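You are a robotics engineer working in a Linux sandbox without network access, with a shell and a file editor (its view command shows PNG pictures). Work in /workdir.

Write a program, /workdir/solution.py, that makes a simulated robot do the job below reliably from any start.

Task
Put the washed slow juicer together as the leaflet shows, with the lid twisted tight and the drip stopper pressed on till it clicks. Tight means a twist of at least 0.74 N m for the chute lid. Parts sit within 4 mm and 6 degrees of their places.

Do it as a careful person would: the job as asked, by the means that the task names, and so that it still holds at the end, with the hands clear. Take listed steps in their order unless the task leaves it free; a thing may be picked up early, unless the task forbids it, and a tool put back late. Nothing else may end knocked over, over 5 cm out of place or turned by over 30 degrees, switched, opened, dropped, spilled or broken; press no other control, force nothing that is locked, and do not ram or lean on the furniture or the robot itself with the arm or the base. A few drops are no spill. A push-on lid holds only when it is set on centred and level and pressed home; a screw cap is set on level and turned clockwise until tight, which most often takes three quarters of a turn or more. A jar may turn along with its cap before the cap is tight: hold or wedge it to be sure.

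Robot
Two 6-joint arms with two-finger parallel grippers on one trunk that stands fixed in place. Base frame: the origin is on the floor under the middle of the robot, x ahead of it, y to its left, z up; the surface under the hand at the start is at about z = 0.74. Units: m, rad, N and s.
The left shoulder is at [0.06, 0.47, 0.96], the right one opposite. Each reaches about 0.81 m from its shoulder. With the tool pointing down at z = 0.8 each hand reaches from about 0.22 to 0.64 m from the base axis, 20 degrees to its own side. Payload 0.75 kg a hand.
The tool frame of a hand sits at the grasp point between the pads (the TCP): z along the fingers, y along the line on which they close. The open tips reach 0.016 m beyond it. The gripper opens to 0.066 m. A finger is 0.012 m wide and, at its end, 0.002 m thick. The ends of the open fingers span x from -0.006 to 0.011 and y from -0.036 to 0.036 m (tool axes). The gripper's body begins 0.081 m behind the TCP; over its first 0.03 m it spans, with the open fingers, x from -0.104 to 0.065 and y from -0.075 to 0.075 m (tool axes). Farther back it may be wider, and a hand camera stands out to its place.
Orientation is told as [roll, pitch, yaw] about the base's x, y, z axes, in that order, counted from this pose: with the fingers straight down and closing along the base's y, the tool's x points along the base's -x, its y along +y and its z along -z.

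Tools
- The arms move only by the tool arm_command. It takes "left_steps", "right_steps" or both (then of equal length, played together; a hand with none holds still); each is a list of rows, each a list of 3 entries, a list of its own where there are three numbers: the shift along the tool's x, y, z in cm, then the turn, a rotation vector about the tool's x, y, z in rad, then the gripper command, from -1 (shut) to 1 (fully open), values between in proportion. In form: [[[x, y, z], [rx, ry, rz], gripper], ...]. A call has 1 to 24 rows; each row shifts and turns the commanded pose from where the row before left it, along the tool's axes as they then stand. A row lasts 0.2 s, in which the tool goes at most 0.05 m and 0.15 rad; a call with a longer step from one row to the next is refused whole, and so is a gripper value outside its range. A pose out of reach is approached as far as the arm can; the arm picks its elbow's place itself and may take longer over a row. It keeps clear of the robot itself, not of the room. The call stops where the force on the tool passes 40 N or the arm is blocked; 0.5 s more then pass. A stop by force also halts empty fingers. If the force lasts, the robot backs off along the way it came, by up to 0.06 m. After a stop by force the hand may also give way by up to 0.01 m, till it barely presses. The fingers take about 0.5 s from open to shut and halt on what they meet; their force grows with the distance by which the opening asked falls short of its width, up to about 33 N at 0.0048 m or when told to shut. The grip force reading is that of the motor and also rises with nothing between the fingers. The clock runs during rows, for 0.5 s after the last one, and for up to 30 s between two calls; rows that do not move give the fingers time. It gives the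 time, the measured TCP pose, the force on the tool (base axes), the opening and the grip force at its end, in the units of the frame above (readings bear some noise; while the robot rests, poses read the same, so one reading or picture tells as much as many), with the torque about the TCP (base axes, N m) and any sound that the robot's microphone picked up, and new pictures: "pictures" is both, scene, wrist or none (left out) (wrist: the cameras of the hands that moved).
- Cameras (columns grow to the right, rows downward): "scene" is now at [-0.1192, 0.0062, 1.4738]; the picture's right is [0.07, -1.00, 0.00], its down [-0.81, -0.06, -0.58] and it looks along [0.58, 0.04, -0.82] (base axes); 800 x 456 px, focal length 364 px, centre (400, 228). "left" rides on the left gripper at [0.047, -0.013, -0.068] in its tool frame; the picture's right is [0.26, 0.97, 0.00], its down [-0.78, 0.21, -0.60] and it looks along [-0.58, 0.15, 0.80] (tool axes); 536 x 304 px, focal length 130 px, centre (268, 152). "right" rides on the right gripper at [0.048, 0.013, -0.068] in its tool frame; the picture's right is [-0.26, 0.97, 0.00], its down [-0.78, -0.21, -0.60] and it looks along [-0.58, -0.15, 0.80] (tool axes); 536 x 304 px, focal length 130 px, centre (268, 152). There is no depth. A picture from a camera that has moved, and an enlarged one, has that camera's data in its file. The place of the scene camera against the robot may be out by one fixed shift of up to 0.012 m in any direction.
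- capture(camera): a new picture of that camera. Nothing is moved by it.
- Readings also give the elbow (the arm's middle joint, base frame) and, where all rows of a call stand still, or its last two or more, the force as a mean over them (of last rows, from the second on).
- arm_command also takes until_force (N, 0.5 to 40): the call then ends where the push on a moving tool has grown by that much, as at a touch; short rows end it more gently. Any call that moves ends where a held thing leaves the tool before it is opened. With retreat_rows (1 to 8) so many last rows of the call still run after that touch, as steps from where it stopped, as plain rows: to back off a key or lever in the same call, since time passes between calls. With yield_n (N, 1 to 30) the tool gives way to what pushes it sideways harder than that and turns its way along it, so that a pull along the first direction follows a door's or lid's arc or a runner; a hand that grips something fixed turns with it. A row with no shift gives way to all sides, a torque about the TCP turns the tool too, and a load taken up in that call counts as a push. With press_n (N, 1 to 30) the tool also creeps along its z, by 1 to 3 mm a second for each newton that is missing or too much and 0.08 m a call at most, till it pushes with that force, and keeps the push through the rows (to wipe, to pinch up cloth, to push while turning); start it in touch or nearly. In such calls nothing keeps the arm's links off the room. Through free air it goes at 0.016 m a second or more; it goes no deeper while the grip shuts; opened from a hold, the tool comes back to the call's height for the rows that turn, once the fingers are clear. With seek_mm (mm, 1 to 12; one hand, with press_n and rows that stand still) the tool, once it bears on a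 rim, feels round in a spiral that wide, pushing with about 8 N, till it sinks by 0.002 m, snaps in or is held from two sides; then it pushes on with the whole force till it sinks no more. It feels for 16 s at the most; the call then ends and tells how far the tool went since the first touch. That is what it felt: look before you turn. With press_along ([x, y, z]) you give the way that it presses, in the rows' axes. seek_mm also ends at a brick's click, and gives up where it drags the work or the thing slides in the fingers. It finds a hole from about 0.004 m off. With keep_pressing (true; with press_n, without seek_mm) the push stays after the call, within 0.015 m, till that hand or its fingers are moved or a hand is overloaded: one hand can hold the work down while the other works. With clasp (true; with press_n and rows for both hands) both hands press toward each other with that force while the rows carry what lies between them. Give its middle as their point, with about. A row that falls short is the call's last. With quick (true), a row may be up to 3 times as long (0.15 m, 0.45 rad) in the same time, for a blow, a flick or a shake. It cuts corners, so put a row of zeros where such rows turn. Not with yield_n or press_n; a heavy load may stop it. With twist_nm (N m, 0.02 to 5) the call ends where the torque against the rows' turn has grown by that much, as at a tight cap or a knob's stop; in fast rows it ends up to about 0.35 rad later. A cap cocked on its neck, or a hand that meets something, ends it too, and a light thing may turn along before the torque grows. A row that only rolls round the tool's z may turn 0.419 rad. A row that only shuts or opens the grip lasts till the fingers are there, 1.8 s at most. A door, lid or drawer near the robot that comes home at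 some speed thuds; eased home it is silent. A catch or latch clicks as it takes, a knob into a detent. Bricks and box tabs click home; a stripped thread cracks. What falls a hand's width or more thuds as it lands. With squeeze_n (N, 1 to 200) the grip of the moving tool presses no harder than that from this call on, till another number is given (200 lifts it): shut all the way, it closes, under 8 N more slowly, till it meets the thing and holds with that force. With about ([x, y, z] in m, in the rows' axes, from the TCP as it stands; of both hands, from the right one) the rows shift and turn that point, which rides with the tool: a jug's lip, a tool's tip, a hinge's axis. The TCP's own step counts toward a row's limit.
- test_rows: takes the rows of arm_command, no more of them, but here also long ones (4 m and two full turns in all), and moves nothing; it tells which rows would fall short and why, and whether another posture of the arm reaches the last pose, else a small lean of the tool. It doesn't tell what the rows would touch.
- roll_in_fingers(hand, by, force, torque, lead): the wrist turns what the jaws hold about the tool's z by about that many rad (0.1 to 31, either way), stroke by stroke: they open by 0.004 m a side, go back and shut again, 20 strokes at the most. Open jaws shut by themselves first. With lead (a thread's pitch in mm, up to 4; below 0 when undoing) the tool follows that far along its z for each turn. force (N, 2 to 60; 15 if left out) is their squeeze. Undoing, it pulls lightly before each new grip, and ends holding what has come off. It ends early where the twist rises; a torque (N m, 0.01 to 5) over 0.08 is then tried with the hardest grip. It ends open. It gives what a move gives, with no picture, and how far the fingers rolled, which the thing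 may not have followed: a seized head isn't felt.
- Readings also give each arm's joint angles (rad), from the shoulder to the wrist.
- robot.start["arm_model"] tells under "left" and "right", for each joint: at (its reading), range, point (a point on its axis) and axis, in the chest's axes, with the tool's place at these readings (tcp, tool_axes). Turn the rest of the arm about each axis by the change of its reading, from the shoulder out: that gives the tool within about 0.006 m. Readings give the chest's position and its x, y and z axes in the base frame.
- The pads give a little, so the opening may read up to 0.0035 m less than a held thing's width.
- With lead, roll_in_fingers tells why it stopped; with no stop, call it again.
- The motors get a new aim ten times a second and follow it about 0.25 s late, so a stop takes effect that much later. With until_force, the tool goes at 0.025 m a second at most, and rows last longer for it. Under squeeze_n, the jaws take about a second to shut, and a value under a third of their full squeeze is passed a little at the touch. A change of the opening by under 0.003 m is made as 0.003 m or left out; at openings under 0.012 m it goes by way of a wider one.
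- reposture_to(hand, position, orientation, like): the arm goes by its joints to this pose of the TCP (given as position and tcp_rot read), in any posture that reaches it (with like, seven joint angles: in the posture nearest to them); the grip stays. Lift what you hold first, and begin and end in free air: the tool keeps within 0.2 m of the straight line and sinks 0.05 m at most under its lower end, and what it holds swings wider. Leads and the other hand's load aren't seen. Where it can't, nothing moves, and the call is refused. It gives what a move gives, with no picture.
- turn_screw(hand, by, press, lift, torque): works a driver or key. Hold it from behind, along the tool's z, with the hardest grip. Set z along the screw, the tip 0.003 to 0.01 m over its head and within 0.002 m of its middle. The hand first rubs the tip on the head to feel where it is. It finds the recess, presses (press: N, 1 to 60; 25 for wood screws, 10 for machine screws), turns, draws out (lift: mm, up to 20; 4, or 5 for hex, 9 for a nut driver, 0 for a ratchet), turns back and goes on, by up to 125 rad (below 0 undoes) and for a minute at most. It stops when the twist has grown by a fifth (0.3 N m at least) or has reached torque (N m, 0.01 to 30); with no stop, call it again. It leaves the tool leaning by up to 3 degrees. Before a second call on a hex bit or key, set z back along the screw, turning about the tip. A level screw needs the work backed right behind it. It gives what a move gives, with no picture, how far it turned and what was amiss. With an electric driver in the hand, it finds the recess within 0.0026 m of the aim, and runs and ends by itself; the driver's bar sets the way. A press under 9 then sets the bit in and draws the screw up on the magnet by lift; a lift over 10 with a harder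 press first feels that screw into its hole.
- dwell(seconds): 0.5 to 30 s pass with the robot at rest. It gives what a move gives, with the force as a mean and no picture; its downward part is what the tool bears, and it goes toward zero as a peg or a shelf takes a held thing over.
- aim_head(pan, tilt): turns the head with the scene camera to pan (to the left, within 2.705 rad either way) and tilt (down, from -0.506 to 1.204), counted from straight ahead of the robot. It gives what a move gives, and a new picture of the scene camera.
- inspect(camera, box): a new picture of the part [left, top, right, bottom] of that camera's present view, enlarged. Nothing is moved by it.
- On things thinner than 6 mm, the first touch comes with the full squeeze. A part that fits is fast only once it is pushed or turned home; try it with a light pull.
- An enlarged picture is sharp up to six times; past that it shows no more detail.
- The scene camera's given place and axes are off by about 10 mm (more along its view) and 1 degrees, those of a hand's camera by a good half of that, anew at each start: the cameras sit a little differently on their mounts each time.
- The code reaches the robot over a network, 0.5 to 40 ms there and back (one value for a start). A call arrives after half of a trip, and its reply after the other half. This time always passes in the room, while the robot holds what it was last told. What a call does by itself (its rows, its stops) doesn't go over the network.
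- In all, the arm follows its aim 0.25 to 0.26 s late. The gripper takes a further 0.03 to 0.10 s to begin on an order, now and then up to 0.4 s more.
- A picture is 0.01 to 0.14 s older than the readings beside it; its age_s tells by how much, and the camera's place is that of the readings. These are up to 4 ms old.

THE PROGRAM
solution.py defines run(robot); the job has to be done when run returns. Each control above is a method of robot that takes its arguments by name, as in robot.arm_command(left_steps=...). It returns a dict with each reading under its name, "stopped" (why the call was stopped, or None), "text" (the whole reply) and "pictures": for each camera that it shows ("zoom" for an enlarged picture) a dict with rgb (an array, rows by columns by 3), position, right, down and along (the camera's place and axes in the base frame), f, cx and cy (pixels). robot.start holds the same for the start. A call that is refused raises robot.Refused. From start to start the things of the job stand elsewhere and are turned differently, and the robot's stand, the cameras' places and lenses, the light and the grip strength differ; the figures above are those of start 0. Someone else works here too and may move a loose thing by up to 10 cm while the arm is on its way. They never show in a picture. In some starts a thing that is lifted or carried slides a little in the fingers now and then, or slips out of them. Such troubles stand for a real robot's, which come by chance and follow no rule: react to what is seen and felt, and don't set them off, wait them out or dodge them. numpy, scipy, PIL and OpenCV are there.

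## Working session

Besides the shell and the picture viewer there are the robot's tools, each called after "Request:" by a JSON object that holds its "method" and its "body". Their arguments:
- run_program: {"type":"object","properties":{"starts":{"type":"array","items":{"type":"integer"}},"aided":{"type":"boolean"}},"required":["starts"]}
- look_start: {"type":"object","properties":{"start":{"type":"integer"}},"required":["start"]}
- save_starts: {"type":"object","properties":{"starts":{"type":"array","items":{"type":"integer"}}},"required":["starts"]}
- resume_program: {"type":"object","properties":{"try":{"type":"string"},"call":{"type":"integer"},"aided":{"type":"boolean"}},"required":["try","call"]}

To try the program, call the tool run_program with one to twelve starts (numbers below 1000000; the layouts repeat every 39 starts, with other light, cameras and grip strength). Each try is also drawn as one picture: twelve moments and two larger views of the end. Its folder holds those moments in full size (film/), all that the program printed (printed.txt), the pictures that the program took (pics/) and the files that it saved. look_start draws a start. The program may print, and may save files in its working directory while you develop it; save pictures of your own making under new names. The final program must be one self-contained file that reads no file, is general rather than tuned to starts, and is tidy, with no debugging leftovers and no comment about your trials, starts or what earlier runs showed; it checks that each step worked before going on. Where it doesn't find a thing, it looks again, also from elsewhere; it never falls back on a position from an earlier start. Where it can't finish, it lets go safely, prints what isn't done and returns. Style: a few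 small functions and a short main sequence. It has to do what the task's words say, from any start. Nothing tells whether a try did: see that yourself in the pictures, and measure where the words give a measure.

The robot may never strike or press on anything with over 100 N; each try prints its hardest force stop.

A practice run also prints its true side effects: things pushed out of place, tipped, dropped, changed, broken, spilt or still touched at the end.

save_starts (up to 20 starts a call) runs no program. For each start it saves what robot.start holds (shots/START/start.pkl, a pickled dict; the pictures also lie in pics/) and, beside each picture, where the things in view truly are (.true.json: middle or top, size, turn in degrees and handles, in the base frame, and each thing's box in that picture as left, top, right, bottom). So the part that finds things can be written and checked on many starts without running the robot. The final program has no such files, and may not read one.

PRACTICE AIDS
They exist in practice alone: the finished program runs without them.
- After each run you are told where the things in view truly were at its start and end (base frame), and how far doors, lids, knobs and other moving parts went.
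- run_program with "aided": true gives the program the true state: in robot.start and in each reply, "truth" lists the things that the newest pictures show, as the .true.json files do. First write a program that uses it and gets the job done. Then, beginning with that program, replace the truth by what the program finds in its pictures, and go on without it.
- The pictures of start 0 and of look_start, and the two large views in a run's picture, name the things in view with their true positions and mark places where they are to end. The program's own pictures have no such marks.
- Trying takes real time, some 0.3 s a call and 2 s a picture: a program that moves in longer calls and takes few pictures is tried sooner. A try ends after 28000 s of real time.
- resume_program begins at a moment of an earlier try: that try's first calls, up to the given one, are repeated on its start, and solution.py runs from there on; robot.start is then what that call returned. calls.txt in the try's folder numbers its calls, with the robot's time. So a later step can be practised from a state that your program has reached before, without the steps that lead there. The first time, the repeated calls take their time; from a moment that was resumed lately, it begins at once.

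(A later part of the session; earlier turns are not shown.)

View /workdir/view/a.png

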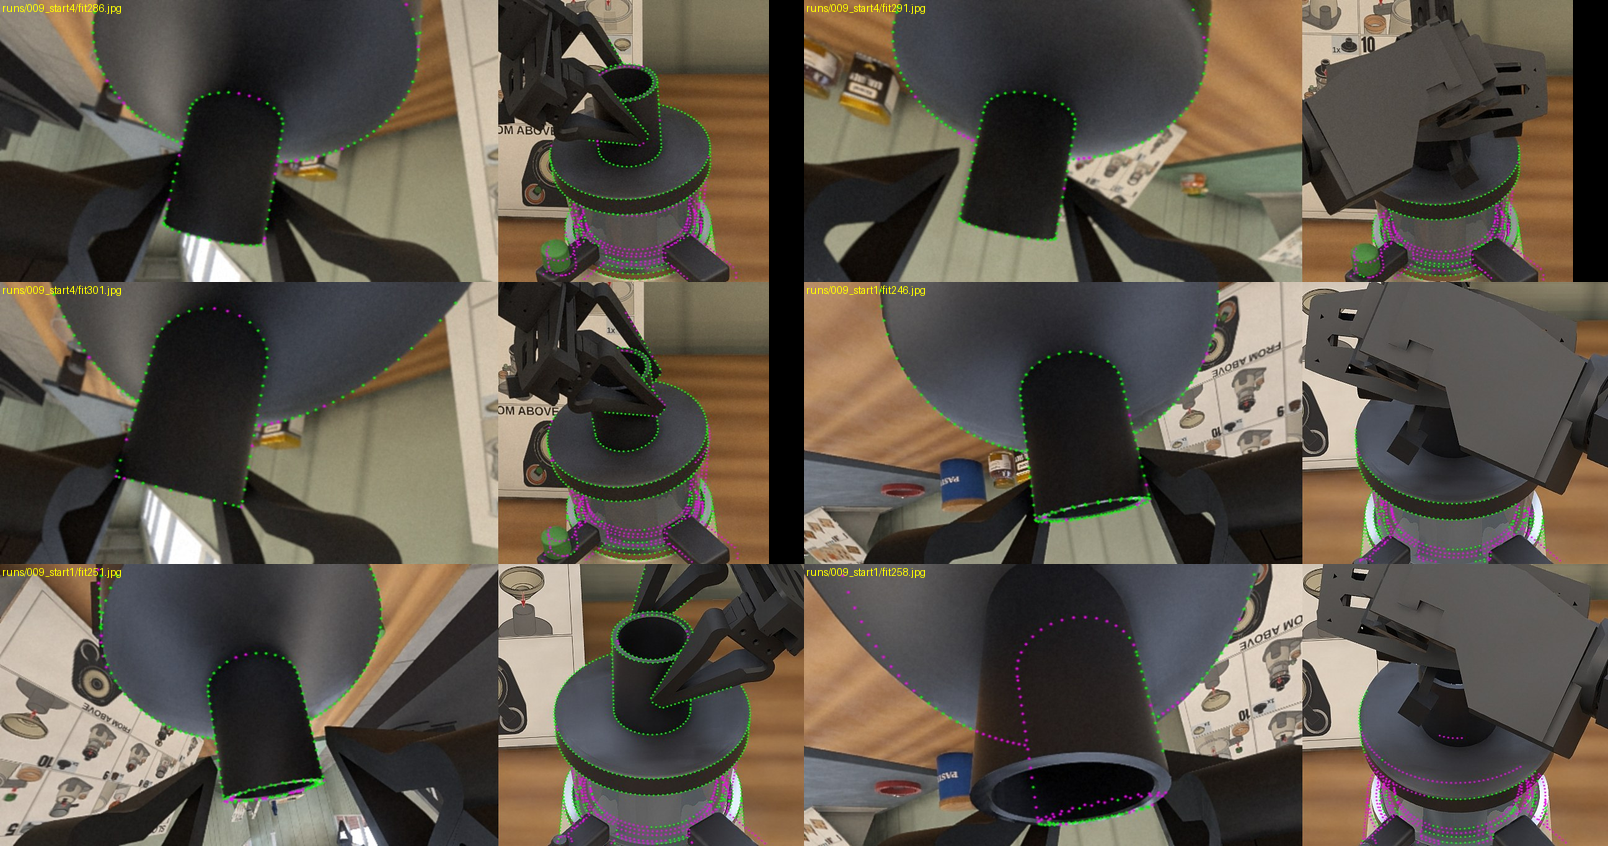

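```bash
cd /workdir; ls; ls src dev runs; wc -l src/*.py dev/*.py; cat src/_head.py src/a_geom.py src/b_shape.py
```

```text
dev
pics
runs
shots
solution.py
src
start0
view
dev:
__pycache__
an1.py
an2.py
an3.py
an4.py
build.py
cal.py
cal2.py
cal3.py
calf.py
dims_auger.pkl
dims_base.pkl
dims_basket.pkl
dims_drum.pkl
dims_lid.pkl
dims_pot.pkl
dims_pusher.pkl
err.pkl
fake.py
hooks.py
lib.py
main_aided.py
main_fric.py
models0.py
mont.py
o1.txt
o2.txt
plantest.py
rect.py
show.py
util.py

runs:
002_start1
003_start0
004_start0
005_start0
005_start1
006_start0
006_start13
006_start9
007_start0
008_start2
008_start3
009_start0
009_start1
009_start13
009_start4
009_start9

src:
_head.py
a_geom.py
b_shape.py
c_vision.py
d_parts.py
e_arm.py
f_plan.py
g_eyes.py
h_work.py
   19 src/_head.py
   96 src/a_geom.py
  125 src/b_shape.py
  163 src/c_vision.py
   61 src/d_parts.py
  174 src/e_arm.py
  214 src/f_plan.py
  105 src/g_eyes.py
  164 src/h_work.py
   19 dev/an1.py
   32 dev/an2.py
   30 dev/an3.py
   25 dev/an4.py
    7 dev/build.py
   71 dev/cal.py
   61 dev/cal2.py
   35 dev/cal3.py
   24 dev/calf.py
   30 dev/fake.py
   70 dev/hooks.py
   19 dev/lib.py
   35 dev/main_aided.py
   22 dev/main_fric.py
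   25 dev/models0.py
   16 dev/mont.py
   17 dev/plantest.py
    7 dev/rect.py
   11 dev/show.py
   72 dev/util.py
 1749 total
"""Put the slow juicer together in the order of its leaflet.

Every part is known by its shape. Shapes are fitted to the edges in the pictures of the head camera and of
the hand cameras, which tells where the parts are, where the hands truly are, and how a part sits in the
fingers. Grasps are leant outward, since the juicer stands beyond the reach of a hand that points down.
"""
import collections
import functools
import itertools
import math

import cv2
import numpy as np
from scipy.linalg import block_diag
from scipy.spatial import ConvexHull, cKDTree
from scipy.spatial.transform import Rotation

cv2.setNumThreads(1)
RANDOM = np.random.default_rng(0)
# ---------------------------------------------------------------- geometry

MM = 1e-3
DEG = np.pi / 180
X, Y, Z = range(3)
UP = np.array([0.0, 0.0, 1.0])
TABLE = 0.74


def turn(vector):
    return cv2.Rodrigues(np.asarray(vector, float))[0]


def turn_vector(R):
    return Rotation.from_matrix(R).as_rotvec()


def spin(axis, angle):
    """Poses turned about x, y or z by one angle or by many."""
    T = np.tile(np.eye(4), np.shape(angle) + (1, 1))
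    i, j = (axis + 1) % 3, (axis + 2) % 3
    T[..., i, i] = T[..., j, j] = np.cos(angle)
    T[..., j, i], T[..., i, j] = np.sin(angle), -np.sin(angle)
    return T


def pose(p=(0, 0, 0), R=np.eye(3)):
    T = np.eye(4)
    T[:3, :3], T[:3, 3] = R, p
    return T


def inv(T):
    return pose(-T[:3, :3].T @ T[:3, 3], T[:3, :3].T)


def apply(T, points):
    return np.asarray(points) @ T[:3, :3].T + T[:3, 3]


def twist(d):
    return pose(d[:3], turn(d[3:]))


def untwist(T):
    return np.r_[T[:3, 3], turn_vector(T[:3, :3])]


def shifted(T, by):
    return pose(by) @ T


def unit(v):
    return v / (np.linalg.norm(v, axis=-1, keepdims=True) + 1e-12)


def wrap(a):
    return (a + np.pi) % (2 * np.pi) - np.pi


def yaw_of(T):
    return math.atan2(T[1, 0] - T[0, 1], T[0, 0] + T[1, 1])


def lean_of(T):
    return math.acos(np.clip(T[2, 2], -1, 1))


def between(A, B, share):
    return pose(A[:3, 3] + share * (B - A)[:3, 3], A[:3, :3] @ turn(share * untwist(inv(A) @ B)[3:]))


def spread(mm, degrees):
    """The covariance of a pose, from its spreads along and about the three axes."""
    return np.diag(np.r_[np.ones(3) * mm * MM, np.ones(3) * degrees * DEG] ** 2 + 1e-14)


class Frame:
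    """A pose relative to a parent frame; it may carry a shape."""

    def __init__(self, local=np.eye(4), parent=None, shape=(), name=""):
        self.local, self.parent, self.shape, self.name = local.copy(), parent, shape, name

    @property
    def T(self):
        return self.parent.T @ self.local if self.parent else self.local

    @property
    def p(self):
        return self.T[:3, 3]

    def chain(self):
        return [self] + (self.parent.chain() if self.parent else [])

    def attach(self, parent):
        self.local, self.parent = (inv(parent.T) @ self.T if parent else self.T), parent
# ---------------------------------------------------------------- shapes

class Lathe:
    """A turned surface. Profile in mm as r, z; a third entry marks a corner that shows no edge."""

    def __init__(self, profile, at=(0, 0), shown=True, clear=False):
        self.rz = np.array([v[:2] for v in profile], float) * MM
        self.sharp = np.array([len(v) == 2 and v[0] > 0 for v in profile])
        self.at, self.shown, self.clear = np.r_[at, 0] * MM, shown, clear

    @functools.cache
    def surface(self, spacing):
        stops = [np.linspace(a, b, 1 + int(np.linalg.norm(b - a) / spacing), endpoint=False)
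                 for a, b in zip(self.rz, self.rz[1:])]
        return np.concatenate([ring(r, z, spacing) for r, z in np.concatenate(stops + [self.rz[-1:]])]) + self.at

    def edges(self, eye, spacing):
        """Points and tangents of the rims and of the outlines as seen from eye."""
        eye = eye - self.at
        points, tangents = [], []
        if not self.shown:
            return points, tangents
        for r, z in self.rz[self.sharp]:
            points.append(ring(r, z, spacing))
            tangents.append(unit(np.cross(UP, points[-1])))
        for (r0, z0), (r1, z1) in zip(self.rz, self.rz[1:]):
            if abs(z1 - z0) < 2 * spacing:
                continue
            cosine = (r0 + (r1 - r0) * (eye[2] - z0) / (z1 - z0)) / (math.hypot(*eye[:2]) + 1e-9)
            if abs(cosine) < 1:
                for a in math.atan2(eye[1], eye[0]) + np.array([1, -1]) * math.acos(cosine):
                    p, t = line_points(*apply(spin(Z, a), [(r0, 0, z0), (r1, 0, z1)]), spacing)
                    points.append(p), tangents.append(t)
        return [p + self.at for p in points], tangents

    def hides(self, eye, points):
        """Which points lie behind this surface."""
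        if self.clear:
            return np.zeros(len(points), bool)
        x = (points - self.at)[:, None]
        d = unit(eye - points)[:, None]
        (r0, z0), (dr, dz) = self.rz[:-1].T, np.diff(self.rz, axis=0).T
        k0, k1 = r0 * dz + dr * (x[..., 2] - z0), dr * d[..., 2]
        a = dz ** 2 * (d[..., :2] ** 2).sum(-1) - k1 ** 2
        b = dz ** 2 * (d * x)[..., :2].sum(-1) - k0 * k1
        square = b * b - a * (dz ** 2 * (x[..., :2] ** 2).sum(-1) - k0 ** 2)
        hidden = np.zeros(len(points), bool)
        for sign in (1, -1):
            t = (-b + sign * np.sqrt(np.maximum(square, 0))) / (a + 1e-30)
            hit = x + t[..., None] * d
            r, z = np.hypot(hit[..., 0], hit[..., 1]) - r0, hit[..., 2] - z0
            s = (r * dr + z * dz) / (dr * dr + dz * dz)
            on = np.hypot(r - s * dr, z - s * dz) < 0.02 * MM
            hidden |= (on & (s >= 0) & (s <= 1) & (t > 0.8 * MM)).any(1)
        return hidden


class Block:
    """A convex body: its corners in mm, grown all round by a radius. Only its outline counts as an edge."""

    def __init__(self, corners, radius=0, shown=True, clear=False):
        self.corners, self.radius = np.array(corners, float) * MM, radius * MM
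        self.shown, self.clear = shown, clear
        hull = ConvexHull(self.corners)
        self.planes, self.faces = hull.equations, self.corners[hull.simplices]
        self.sides = np.unique(self.planes.round(6), axis=0)
        self.middle = (self.corners.min(0) + self.corners.max(0)) / 2
        self.size = np.linalg.norm(self.corners - self.middle, axis=1).max()
        self.seams = np.array([(a, b, *np.delete(hull.simplices[a], k))
                               for a, row in enumerate(hull.neighbors) for k, b in enumerate(row) if a < b])

    @functools.cache
    def surface(self, spacing):
        points = []
        for (a, b, c), plane in zip(self.faces, self.planes):
            n = 1 + int(max(np.linalg.norm([b - a, c - b, a - c], axis=1)) / spacing)
            i, j = np.tril_indices(n + 1)
            points.append(a + np.outer(i / n, b - a) + np.outer(j / n, c - b) + self.radius * plane[:3])
        points = np.concatenate(points)
        return points[np.unique(np.rint(points / spacing), axis=0, return_index=True)[1]]

    def distance(self, points):
        return (self.sides[:, :3] @ points.T + self.sides[:, 3:]).max(0) - self.radius

    def edges(self, eye, spacing):
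        facing = self.planes @ np.r_[eye, 1] > 0
        points, tangents = [], []
        for a, b, i, j in self.seams if self.shown else ():
            if facing[a] != facing[b] and np.linalg.norm(self.corners[i] - self.corners[j]) > spacing:
                p, t = line_points(self.corners[i], self.corners[j], spacing)
                out = unit(np.cross(t[0], p[0] - eye))
                points.append(p + out * self.radius * np.sign(out @ (p[0] - self.corners.mean(0))))
                tangents.append(t)
        return points, tangents

    def hides(self, eye, points):
        if self.clear:
            return np.zeros(len(points), bool)
        out = points @ self.planes[:, :3].T + self.planes[:, 3] + 0.3 * MM - 0.7 * self.radius
        rate = (eye - points) @ self.planes[:, :3].T + 1e-12
        t = -out / rate
        return np.where(rate < 0, t, 0).max(1).clip(0) < np.where(rate > 0, t, 1).min(1).clip(None, 1)


def ring(r, z, spacing):
    a = np.linspace(0, 2 * np.pi, max(12, int(2 * np.pi * r / spacing)), endpoint=False)
    return np.c_[r * np.cos(a), r * np.sin(a), np.full(len(a), z)]


def line_points(a, b, spacing):
    n = max(2, int(np.linalg.norm(b - a) / spacing))
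    return a + np.outer((np.arange(n) + 0.5) / n, b - a), np.tile(unit(b - a), (n, 1))


def box(x, y, z):
    return [(a, b, c) for a in x for b in y for c in z]


def spoke(angle, corners):
    """Corners given along x, turned to point at this many degrees."""
    return apply(spin(Z, angle * DEG), corners)


def mirrored(corners):
    return [(s * x, y, z) for x, y, z in corners for s in (1, -1)]
```

```bash
cd /workdir; cat src/c_vision.py src/d_parts.py
```

```text
# ---------------------------------------------------------------- fitting shapes to pictures

BINS = 12  # edge directions told apart
TRUST = 0.5  # weight of one edge point, since neighbours err together


class View:
    """A picture, the frame of its camera, and for each pixel and direction the nearest edge."""

    def __init__(self, picture, camera, blockers=(), columns=(0, None)):
        self.rgb, self.f = picture["rgb"][:, slice(*columns)].copy(), picture["f"]
        self.centre = np.array([picture["cx"] - columns[0], picture["cy"]]) - 0.5
        self.size = np.array(self.rgb.shape[1::-1])
        self.camera, self.blockers = camera, list(blockers)
        self.find_edges()

    def find_edges(self):
        image = cv2.GaussianBlur(self.rgb.astype(np.float32), (0, 0), 0.9)
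        gx, gy = (cv2.Scharr(image, -1, k, 1 - k, scale=1 / 32) for k in (1, 0))
        xx, yy, xy = (gx * gx).sum(2), (gy * gy).sum(2), (gx * gy).sum(2)
        strength = np.sqrt(np.hypot(xx - yy, 2 * xy) / 3)
        angle = np.arctan2(2 * xy, xx - yy) / 2
        v, u = np.indices(strength.shape, np.float32)
        c, s = np.cos(angle), np.sin(angle)
        ahead, behind = (cv2.remap(strength, u + k * c, v + k * s, cv2.INTER_LINEAR) for k in (1, -1))
        aside = np.minimum(*(cv2.remap(strength, u + k * c, v + k * s, cv2.INTER_LINEAR) for k in (3, -3)))
        gain = 11 / np.sqrt(image.mean(2) + 12)
        crisp = gain * (strength - aside) / max(1.0, 1.8 * np.percentile((gain * strength)[::3, ::3], 40))
        edge = (strength >= ahead) & (strength > behind) & (crisp > 1)
        edge[:2], edge[-2:], edge[:, :2], edge[:, -2:] = False, False, False, False
        offset = (ahead - behind) / (2 * (2 * strength - ahead - behind) + 1e-6)
        self.nearest, self.first = np.zeros((BINS,) + edge.shape, np.uint16), np.zeros(BINS, int)
        found, count = [np.array([[-1e4, -1e4, 0]], np.float32)], 0
        for k in range(BINS):
            mine = edge & (np.abs(wrap(2 * (angle - k * np.pi / BINS))) < 2 * 16 * DEG)
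            if mine.any():
                self.nearest[k], self.first[k] = cv2.distanceTransformWithLabels(
                    (~mine).astype(np.uint8), cv2.DIST_L2, 5, labelType=cv2.DIST_LABEL_PIXEL)[1], count
                found.append(np.c_[u[mine] + offset[mine] * c[mine], v[mine] + offset[mine] * s[mine],
                                   np.clip(crisp[mine] / 2.5, 0, 1)])
                count += mine.sum()
        self.found = np.concatenate(found).astype(np.float32)

    def project(self, points):
        x = apply(inv(self.camera.T), points)
        return self.f * x[..., :2] / np.maximum(x[..., 2:], 1e-3) + self.centre

    def inside(self, uv, margin=3):
        return ((uv > margin) & (uv < self.size - 1 - margin)).all(-1)

    def misses(self, uv, normal):
        """For model points: the way to the nearest like edge along the normal, its distance and strength."""
        k = np.rint(np.arctan2(normal[..., 1], normal[..., 0]) * BINS / np.pi).astype(int) % BINS
        pixel = np.clip(np.rint(uv), 0, self.size - 1).astype(int)
        hit = self.found[self.first[k] + self.nearest[k, pixel[..., 1], pixel[..., 0]]]
        du, dv = hit[..., 0] - uv[..., 0], hit[..., 1] - uv[..., 1]
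        across = du * normal[..., 0] + dv * normal[..., 1]
        along = np.maximum(np.abs(dv * normal[..., 0] - du * normal[..., 1]) - 1.5, 0)
        return across, np.hypot(across, along), hit[..., 2]

    def outline(self, body, others=(), step=5.0):
        """The visible edge points of a body in the world, with their tangents."""
        T, eye = body.T, self.camera.p
        spacing = step * max(np.linalg.norm(eye - T[:3, 3]), 0.08) / self.f
        pieces = [piece.edges(apply(inv(T), eye), spacing) for piece in body.shape]
        points, tangents = (np.concatenate([np.zeros((0, 3))] + [p for piece in pieces for p in piece[k]])
                            for k in (0, 1))
        points, tangents = apply(T, points), tangents @ T[:3, :3].T
        keep = self.inside(self.project(points)) & ((points - eye) @ self.camera.T[:3, 2] > 0.02)
        points, tangents = points[keep], tangents[keep]
        for other in dict.fromkeys([body, *others, *self.blockers]):
            back = inv(other.T)
            for piece in other.shape:
                keep = ~piece.hides(apply(back, eye), apply(back, points))
                points, tangents = points[keep], tangents[keep]
        return points, tangents

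    def normals(self, points, tangents):
        t = unit(self.project(points + 1e-4 * tangents) - self.project(points))
        return np.stack([t[..., 1], -t[..., 0]], -1)


class Contour:
    """The edge points of some bodies in one view, and how they move with the free frames."""

    def __init__(self, view, bodies, free):
        uv, normal, motion, self.owner = [], [], [], []
        camera = view.camera.T
        for body in bodies:
            points, tangents = view.outline(body, bodies)
            x = apply(inv(camera), points)
            lens = np.zeros((len(x), 2, 3))
            lens[:, 0, 0] = lens[:, 1, 1] = 1
            lens[:, :, 2] = -x[:, :2] / x[:, 2:]
            lens = lens @ camera[:3, :3].T * (view.f / x[:, 2])[:, None, None]
            columns = []
            for frame in free:
                sign = (frame in body.chain()) - (frame in view.camera.chain())
                axes = sign * frame.T[:3, :3]
                swing = np.cross(axes.T[None], (points - frame.p)[:, None]).transpose(0, 2, 1)
                columns += [lens @ axes, lens @ swing]
            uv.append(view.project(points)), normal.append(view.normals(points, tangents))
            motion.append(np.concatenate(columns, 2))
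            self.owner += [body] * len(points)
        self.view, self.uv, self.normal, self.motion = view, *map(np.concatenate, (uv, normal, motion))

    def misses(self, changes, every=1):
        motion = self.motion[::every]
        moved = (changes @ motion.reshape(-1, motion.shape[2]).T).reshape(len(changes), -1, 2)
        return self.view.misses(self.uv[::every] + moved, self.normal[::every])


def agreement(distance, strength, scale):
    return strength / (1 + (distance / scale) ** 2) ** 2


def descend(contours, changes, prior, offset, scales):
    """Robust Gauss-Newton steps from many starting points at once. Returns the best end and its information."""
    rows = np.concatenate([np.einsum("ni,nik->nk", c.normal, c.motion) for c in contours])
    for scale in scales:
        across, distance, strength = (np.concatenate(v, 1) for v in zip(*(c.misses(changes) for c in contours)))
        weight = agreement(distance, strength, scale)
        weighted = rows.T[None] * (TRUST * weight / scale ** 2)[:, None]
        information = weighted @ rows + prior
        pull = (weighted @ across[..., None])[..., 0] - (changes + offset) @ prior
        changes = changes + np.linalg.solve(information, pull[..., None])[..., 0]
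    score = weight.sum(1) - 1.5 * (((changes + offset) @ prior) * (changes + offset)).sum(1)
    return changes[score.argmax()], information[score.argmax()]


def fit(sights, free, search=True):
    """Move the free frames (frame: covariance along its axes) until the bodies match the pictures.
    sights lists (view, bodies). Returns the share of each body's edges that was found, and the covariance left."""
    covariance = block_diag(*free.values())
    prior = np.linalg.inv(covariance)
    before = {frame: frame.local for frame in free}
    for scales in ([8, 6, 4, 4, 3, 2, 2, 1.5], [3, 2, 2, 1.5, 1.5], [1.5, 1.2, 1.2])[0 if search else 1:]:
        contours = [c for c in (Contour(view, bodies, free) for view, bodies in sights if bodies) if len(c.uv)]
        count = sum(len(c.uv) for c in contours)
        if count < 12:
            return collections.defaultdict(float), covariance
        offset = np.concatenate([untwist(inv(before[frame]) @ frame.local) for frame in free])
        changes = np.zeros((1, len(prior)))
        if scales[0] > 3:
            tries = RANDOM.normal(size=(3000, len(prior))) @ np.linalg.cholesky(covariance).T
            tries *= RANDOM.uniform(0.3, 1.4, (len(tries), 1))
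            score = np.concatenate([sum(agreement(*c.misses(some, 1 + count // 250)[1:], 8).sum(1) for c in contours)
                                    for some in np.split(tries, 10)])
            changes = np.r_[changes, tries[np.argsort(-score)[:30]]]
        best, information = descend(contours, changes, prior, offset, scales)
        for frame, change in zip(free, best.reshape(-1, 6)):
            frame.local = frame.local @ twist(change)
    found = collections.defaultdict(list)
    for c in contours:
        for body, near in zip(c.owner, c.misses(best[None])[1][0] < 1.3):
            found[body].append(near)
    shares = {body: sum(near) / max(len(near), 20) for body, near in found.items()}
    return collections.defaultdict(float, shares), np.linalg.inv(information)


def camera_pose(picture):
    u, _, v = np.linalg.svd(np.c_[picture["right"], picture["down"], picture["along"]])
    return pose(picture["position"], u @ v)
# ---------------------------------------------------------------- the juicer and the robot, in mm

JUICE, PULP = np.array([-70, -87.2]), np.array([70, -87.2])  # seats of the cups on the base
PEG = spoke(-129, (95, 0, 0))[:2]  # takes the stopper, on the drum's juice spout

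SHAPES = {
    "base": [
        Lathe([(72, 12, 0), (72.2, 50, 0), (63.6, 121.5), (63.1, 127.3), (56.9, 127.3), (54.7, 120.3),
               (6.5, 120.3), (6.5, 155, 0), (4.1, 158), (0, 158)]),
        Block(mirrored([(x, y, z) for z in (2.5, 9.7) for x, y in
                        ((93, -123), (104, -119), (107.3, -107), (107.3, -49.6), (70.5, 54.5), (40, 77))]), 2.5),
        Block(mirrored([(x, y, z) for y in (64.2, 77.3) for x, z in ((6.8, 30), (6.8, 172), (2.9, 182))])),
        *(Lathe([(34, 12.2), (34, 18.2), (31.4, 18.2), (32.5, 12.2)], at) for at in (JUICE, PULP))],
    "drum": [
        Lathe([(8.4, 0, 0), (54.1, 0), (60.1, 78.3), (56.7, 78.3), (50.6, 4.2), (8.4, 4.2)], clear=True),
        Block(spoke(-129, box((56, 109), (-8.7, 8.7), (10.2, 18.5))), 2.5),
        Block(spoke(-51, box((56, 109), (-12.3, 12.3), (10.2, 20))), 2.5),
        Lathe([(5.6, 21), (5.6, 31, 0), (4.7, 32.7), (0, 32.7)], PEG),
        Block(box((-12, 12), (58, 76), (12, 58)), shown=False, clear=True)],
    "pot": [Lathe([(0, 0), (29, 0), (29, 83.6), (26, 83.6), (26, 4, 0), (0, 4)])],
    "beaker": [Lathe([(0, 0), (29, 0), (29, 84.5), (26, 84.5), (26, 3.8), (0, 3.8)], clear=True)],
    "sieve": [Lathe([(0, 0), (21, 0), (23.4, 3, 0), (23.4, 14, 0), (28.9, 14), (28.9, 26), (25.9, 26), (25.9, 17),
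                     (20.9, 17), (20.8, 3.7), (0, 3.7)])],
    "seal": [Lathe([(7.6, 1.5), (9.5, 0, 0), (15, 0), (15, 8.8), (14.1, 10), (7.6, 10), (7.6, 1.5, 0)])],
    "stopper": [Lathe([(0, 0), (11, 0), (10.9, 16), (9.5, 18, 0), (0, 18)])],
    "cage": [Lathe([(50, 54), (54, 54), (54, 66), (50, 66), (50, 54, 0)]),
             Lathe([(45.3, 0), (49, 0), (49, 6), (45.3, 6), (45.3, 0, 0)]),
             Lathe([(47.2, 6, 0), (52, 54, 0)], clear=True, shown=False)],
    "basket": [Lathe([(19.8, 0), (43, 0), (44.2, 9.3), (47.9, 55.6), (48.8, 67.4), (45.4, 67.4), (44.6, 55.6),
                      (41, 9.3), (40.3, 3.5), (19.8, 3.5), (19.8, 0, 0)])],
    "auger": [Lathe([(0, 52), (29.7, 52), (8.9, 52), (8.9, 73.8), (6.9, 76), (0, 76)]),
              Lathe([(0, 0), (30, 0), (36, 10), (28, 49), (0, 49)], clear=True, shown=False)],
    "lid": [Lathe([(22.2, 12, 0), (61.5, 12, 0), (61.5, 0, 0), (64.8, 0), (64.8, 14.8), (25.4, 16), (25.5, 75),
                   (22.2, 75), (22.2, 12, 0)])],
    "hopper": [Lathe([(17.1, 0), (20, 0, 0), (21, 14, 0), (28, 14, 0), (52, 34), (52, 46), (48.8, 46), (48.8, 35.5),
                      (28, 16, 0), (17.1, 15), (17.1, 0, 0)])],
    "pusher": [Lathe([(0, 0), (14.8, 0), (14.8, 50, 0), (24, 50), (24, 54), (12.9, 54), (14.9, 87.8), (12, 92),
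                      (0, 92)])],
}

FINGER_TIP = [(x, y, 16) for x in (-1, 8.9) for y in (0, 1.7)] + [(x, y, -30) for x in (-17.5, 18) for y in (4.5, 22)]
FINGER_ROOT = [(x, y, z) for x, z, ys in ((-17, -29, (5, 21)), (17.5, -29, (5, 21)), (32, -45, (7, 29)),
                                          (33, -56, (7, 32)), (27, -82, (7, 34)), (-27, -82, (7, 34)),
                                          (-28, -60, (7, 32))) for y in ys]


def finger_shape(side):
    return [Block(np.array(FINGER_TIP) * [1, side, 1]), Block(np.array(FINGER_ROOT) * [1, side, 1], shown=False)]


def hand_shape(side):
    """Rail, wrist and the housing on the back of the hand, then the small camera."""
    return [Block(box(*spans), shown=False) for spans in (
        ((-32, 32), (-75, 75), (-110, -81)), ((-27, 27), (-27, 27), (-220, -110)),
        ((-110, -27), (-23, 23), (-145, -95)), ((38, 65), (-27 * side, -2 * side), (-88, -64)))]


LINK_SHAPES = ([Block(box((-35, 35), (-35, 35), (0, 10)) + box((-35, 100), (-45, 45), (260, 340)), shown=False)],
               [Block(box((-40, 40), (-40, 40), (-30, 320)), shown=False)])
TRUNK = [Block(box((-100, 170), (-600, 600), (740, 830)), shown=False),
         *(Lathe([(115, 830), (115, 860), (80, 870), (80, 1010), (0, 1010)], (60, y), shown=False) for y in (470, -470))]
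```

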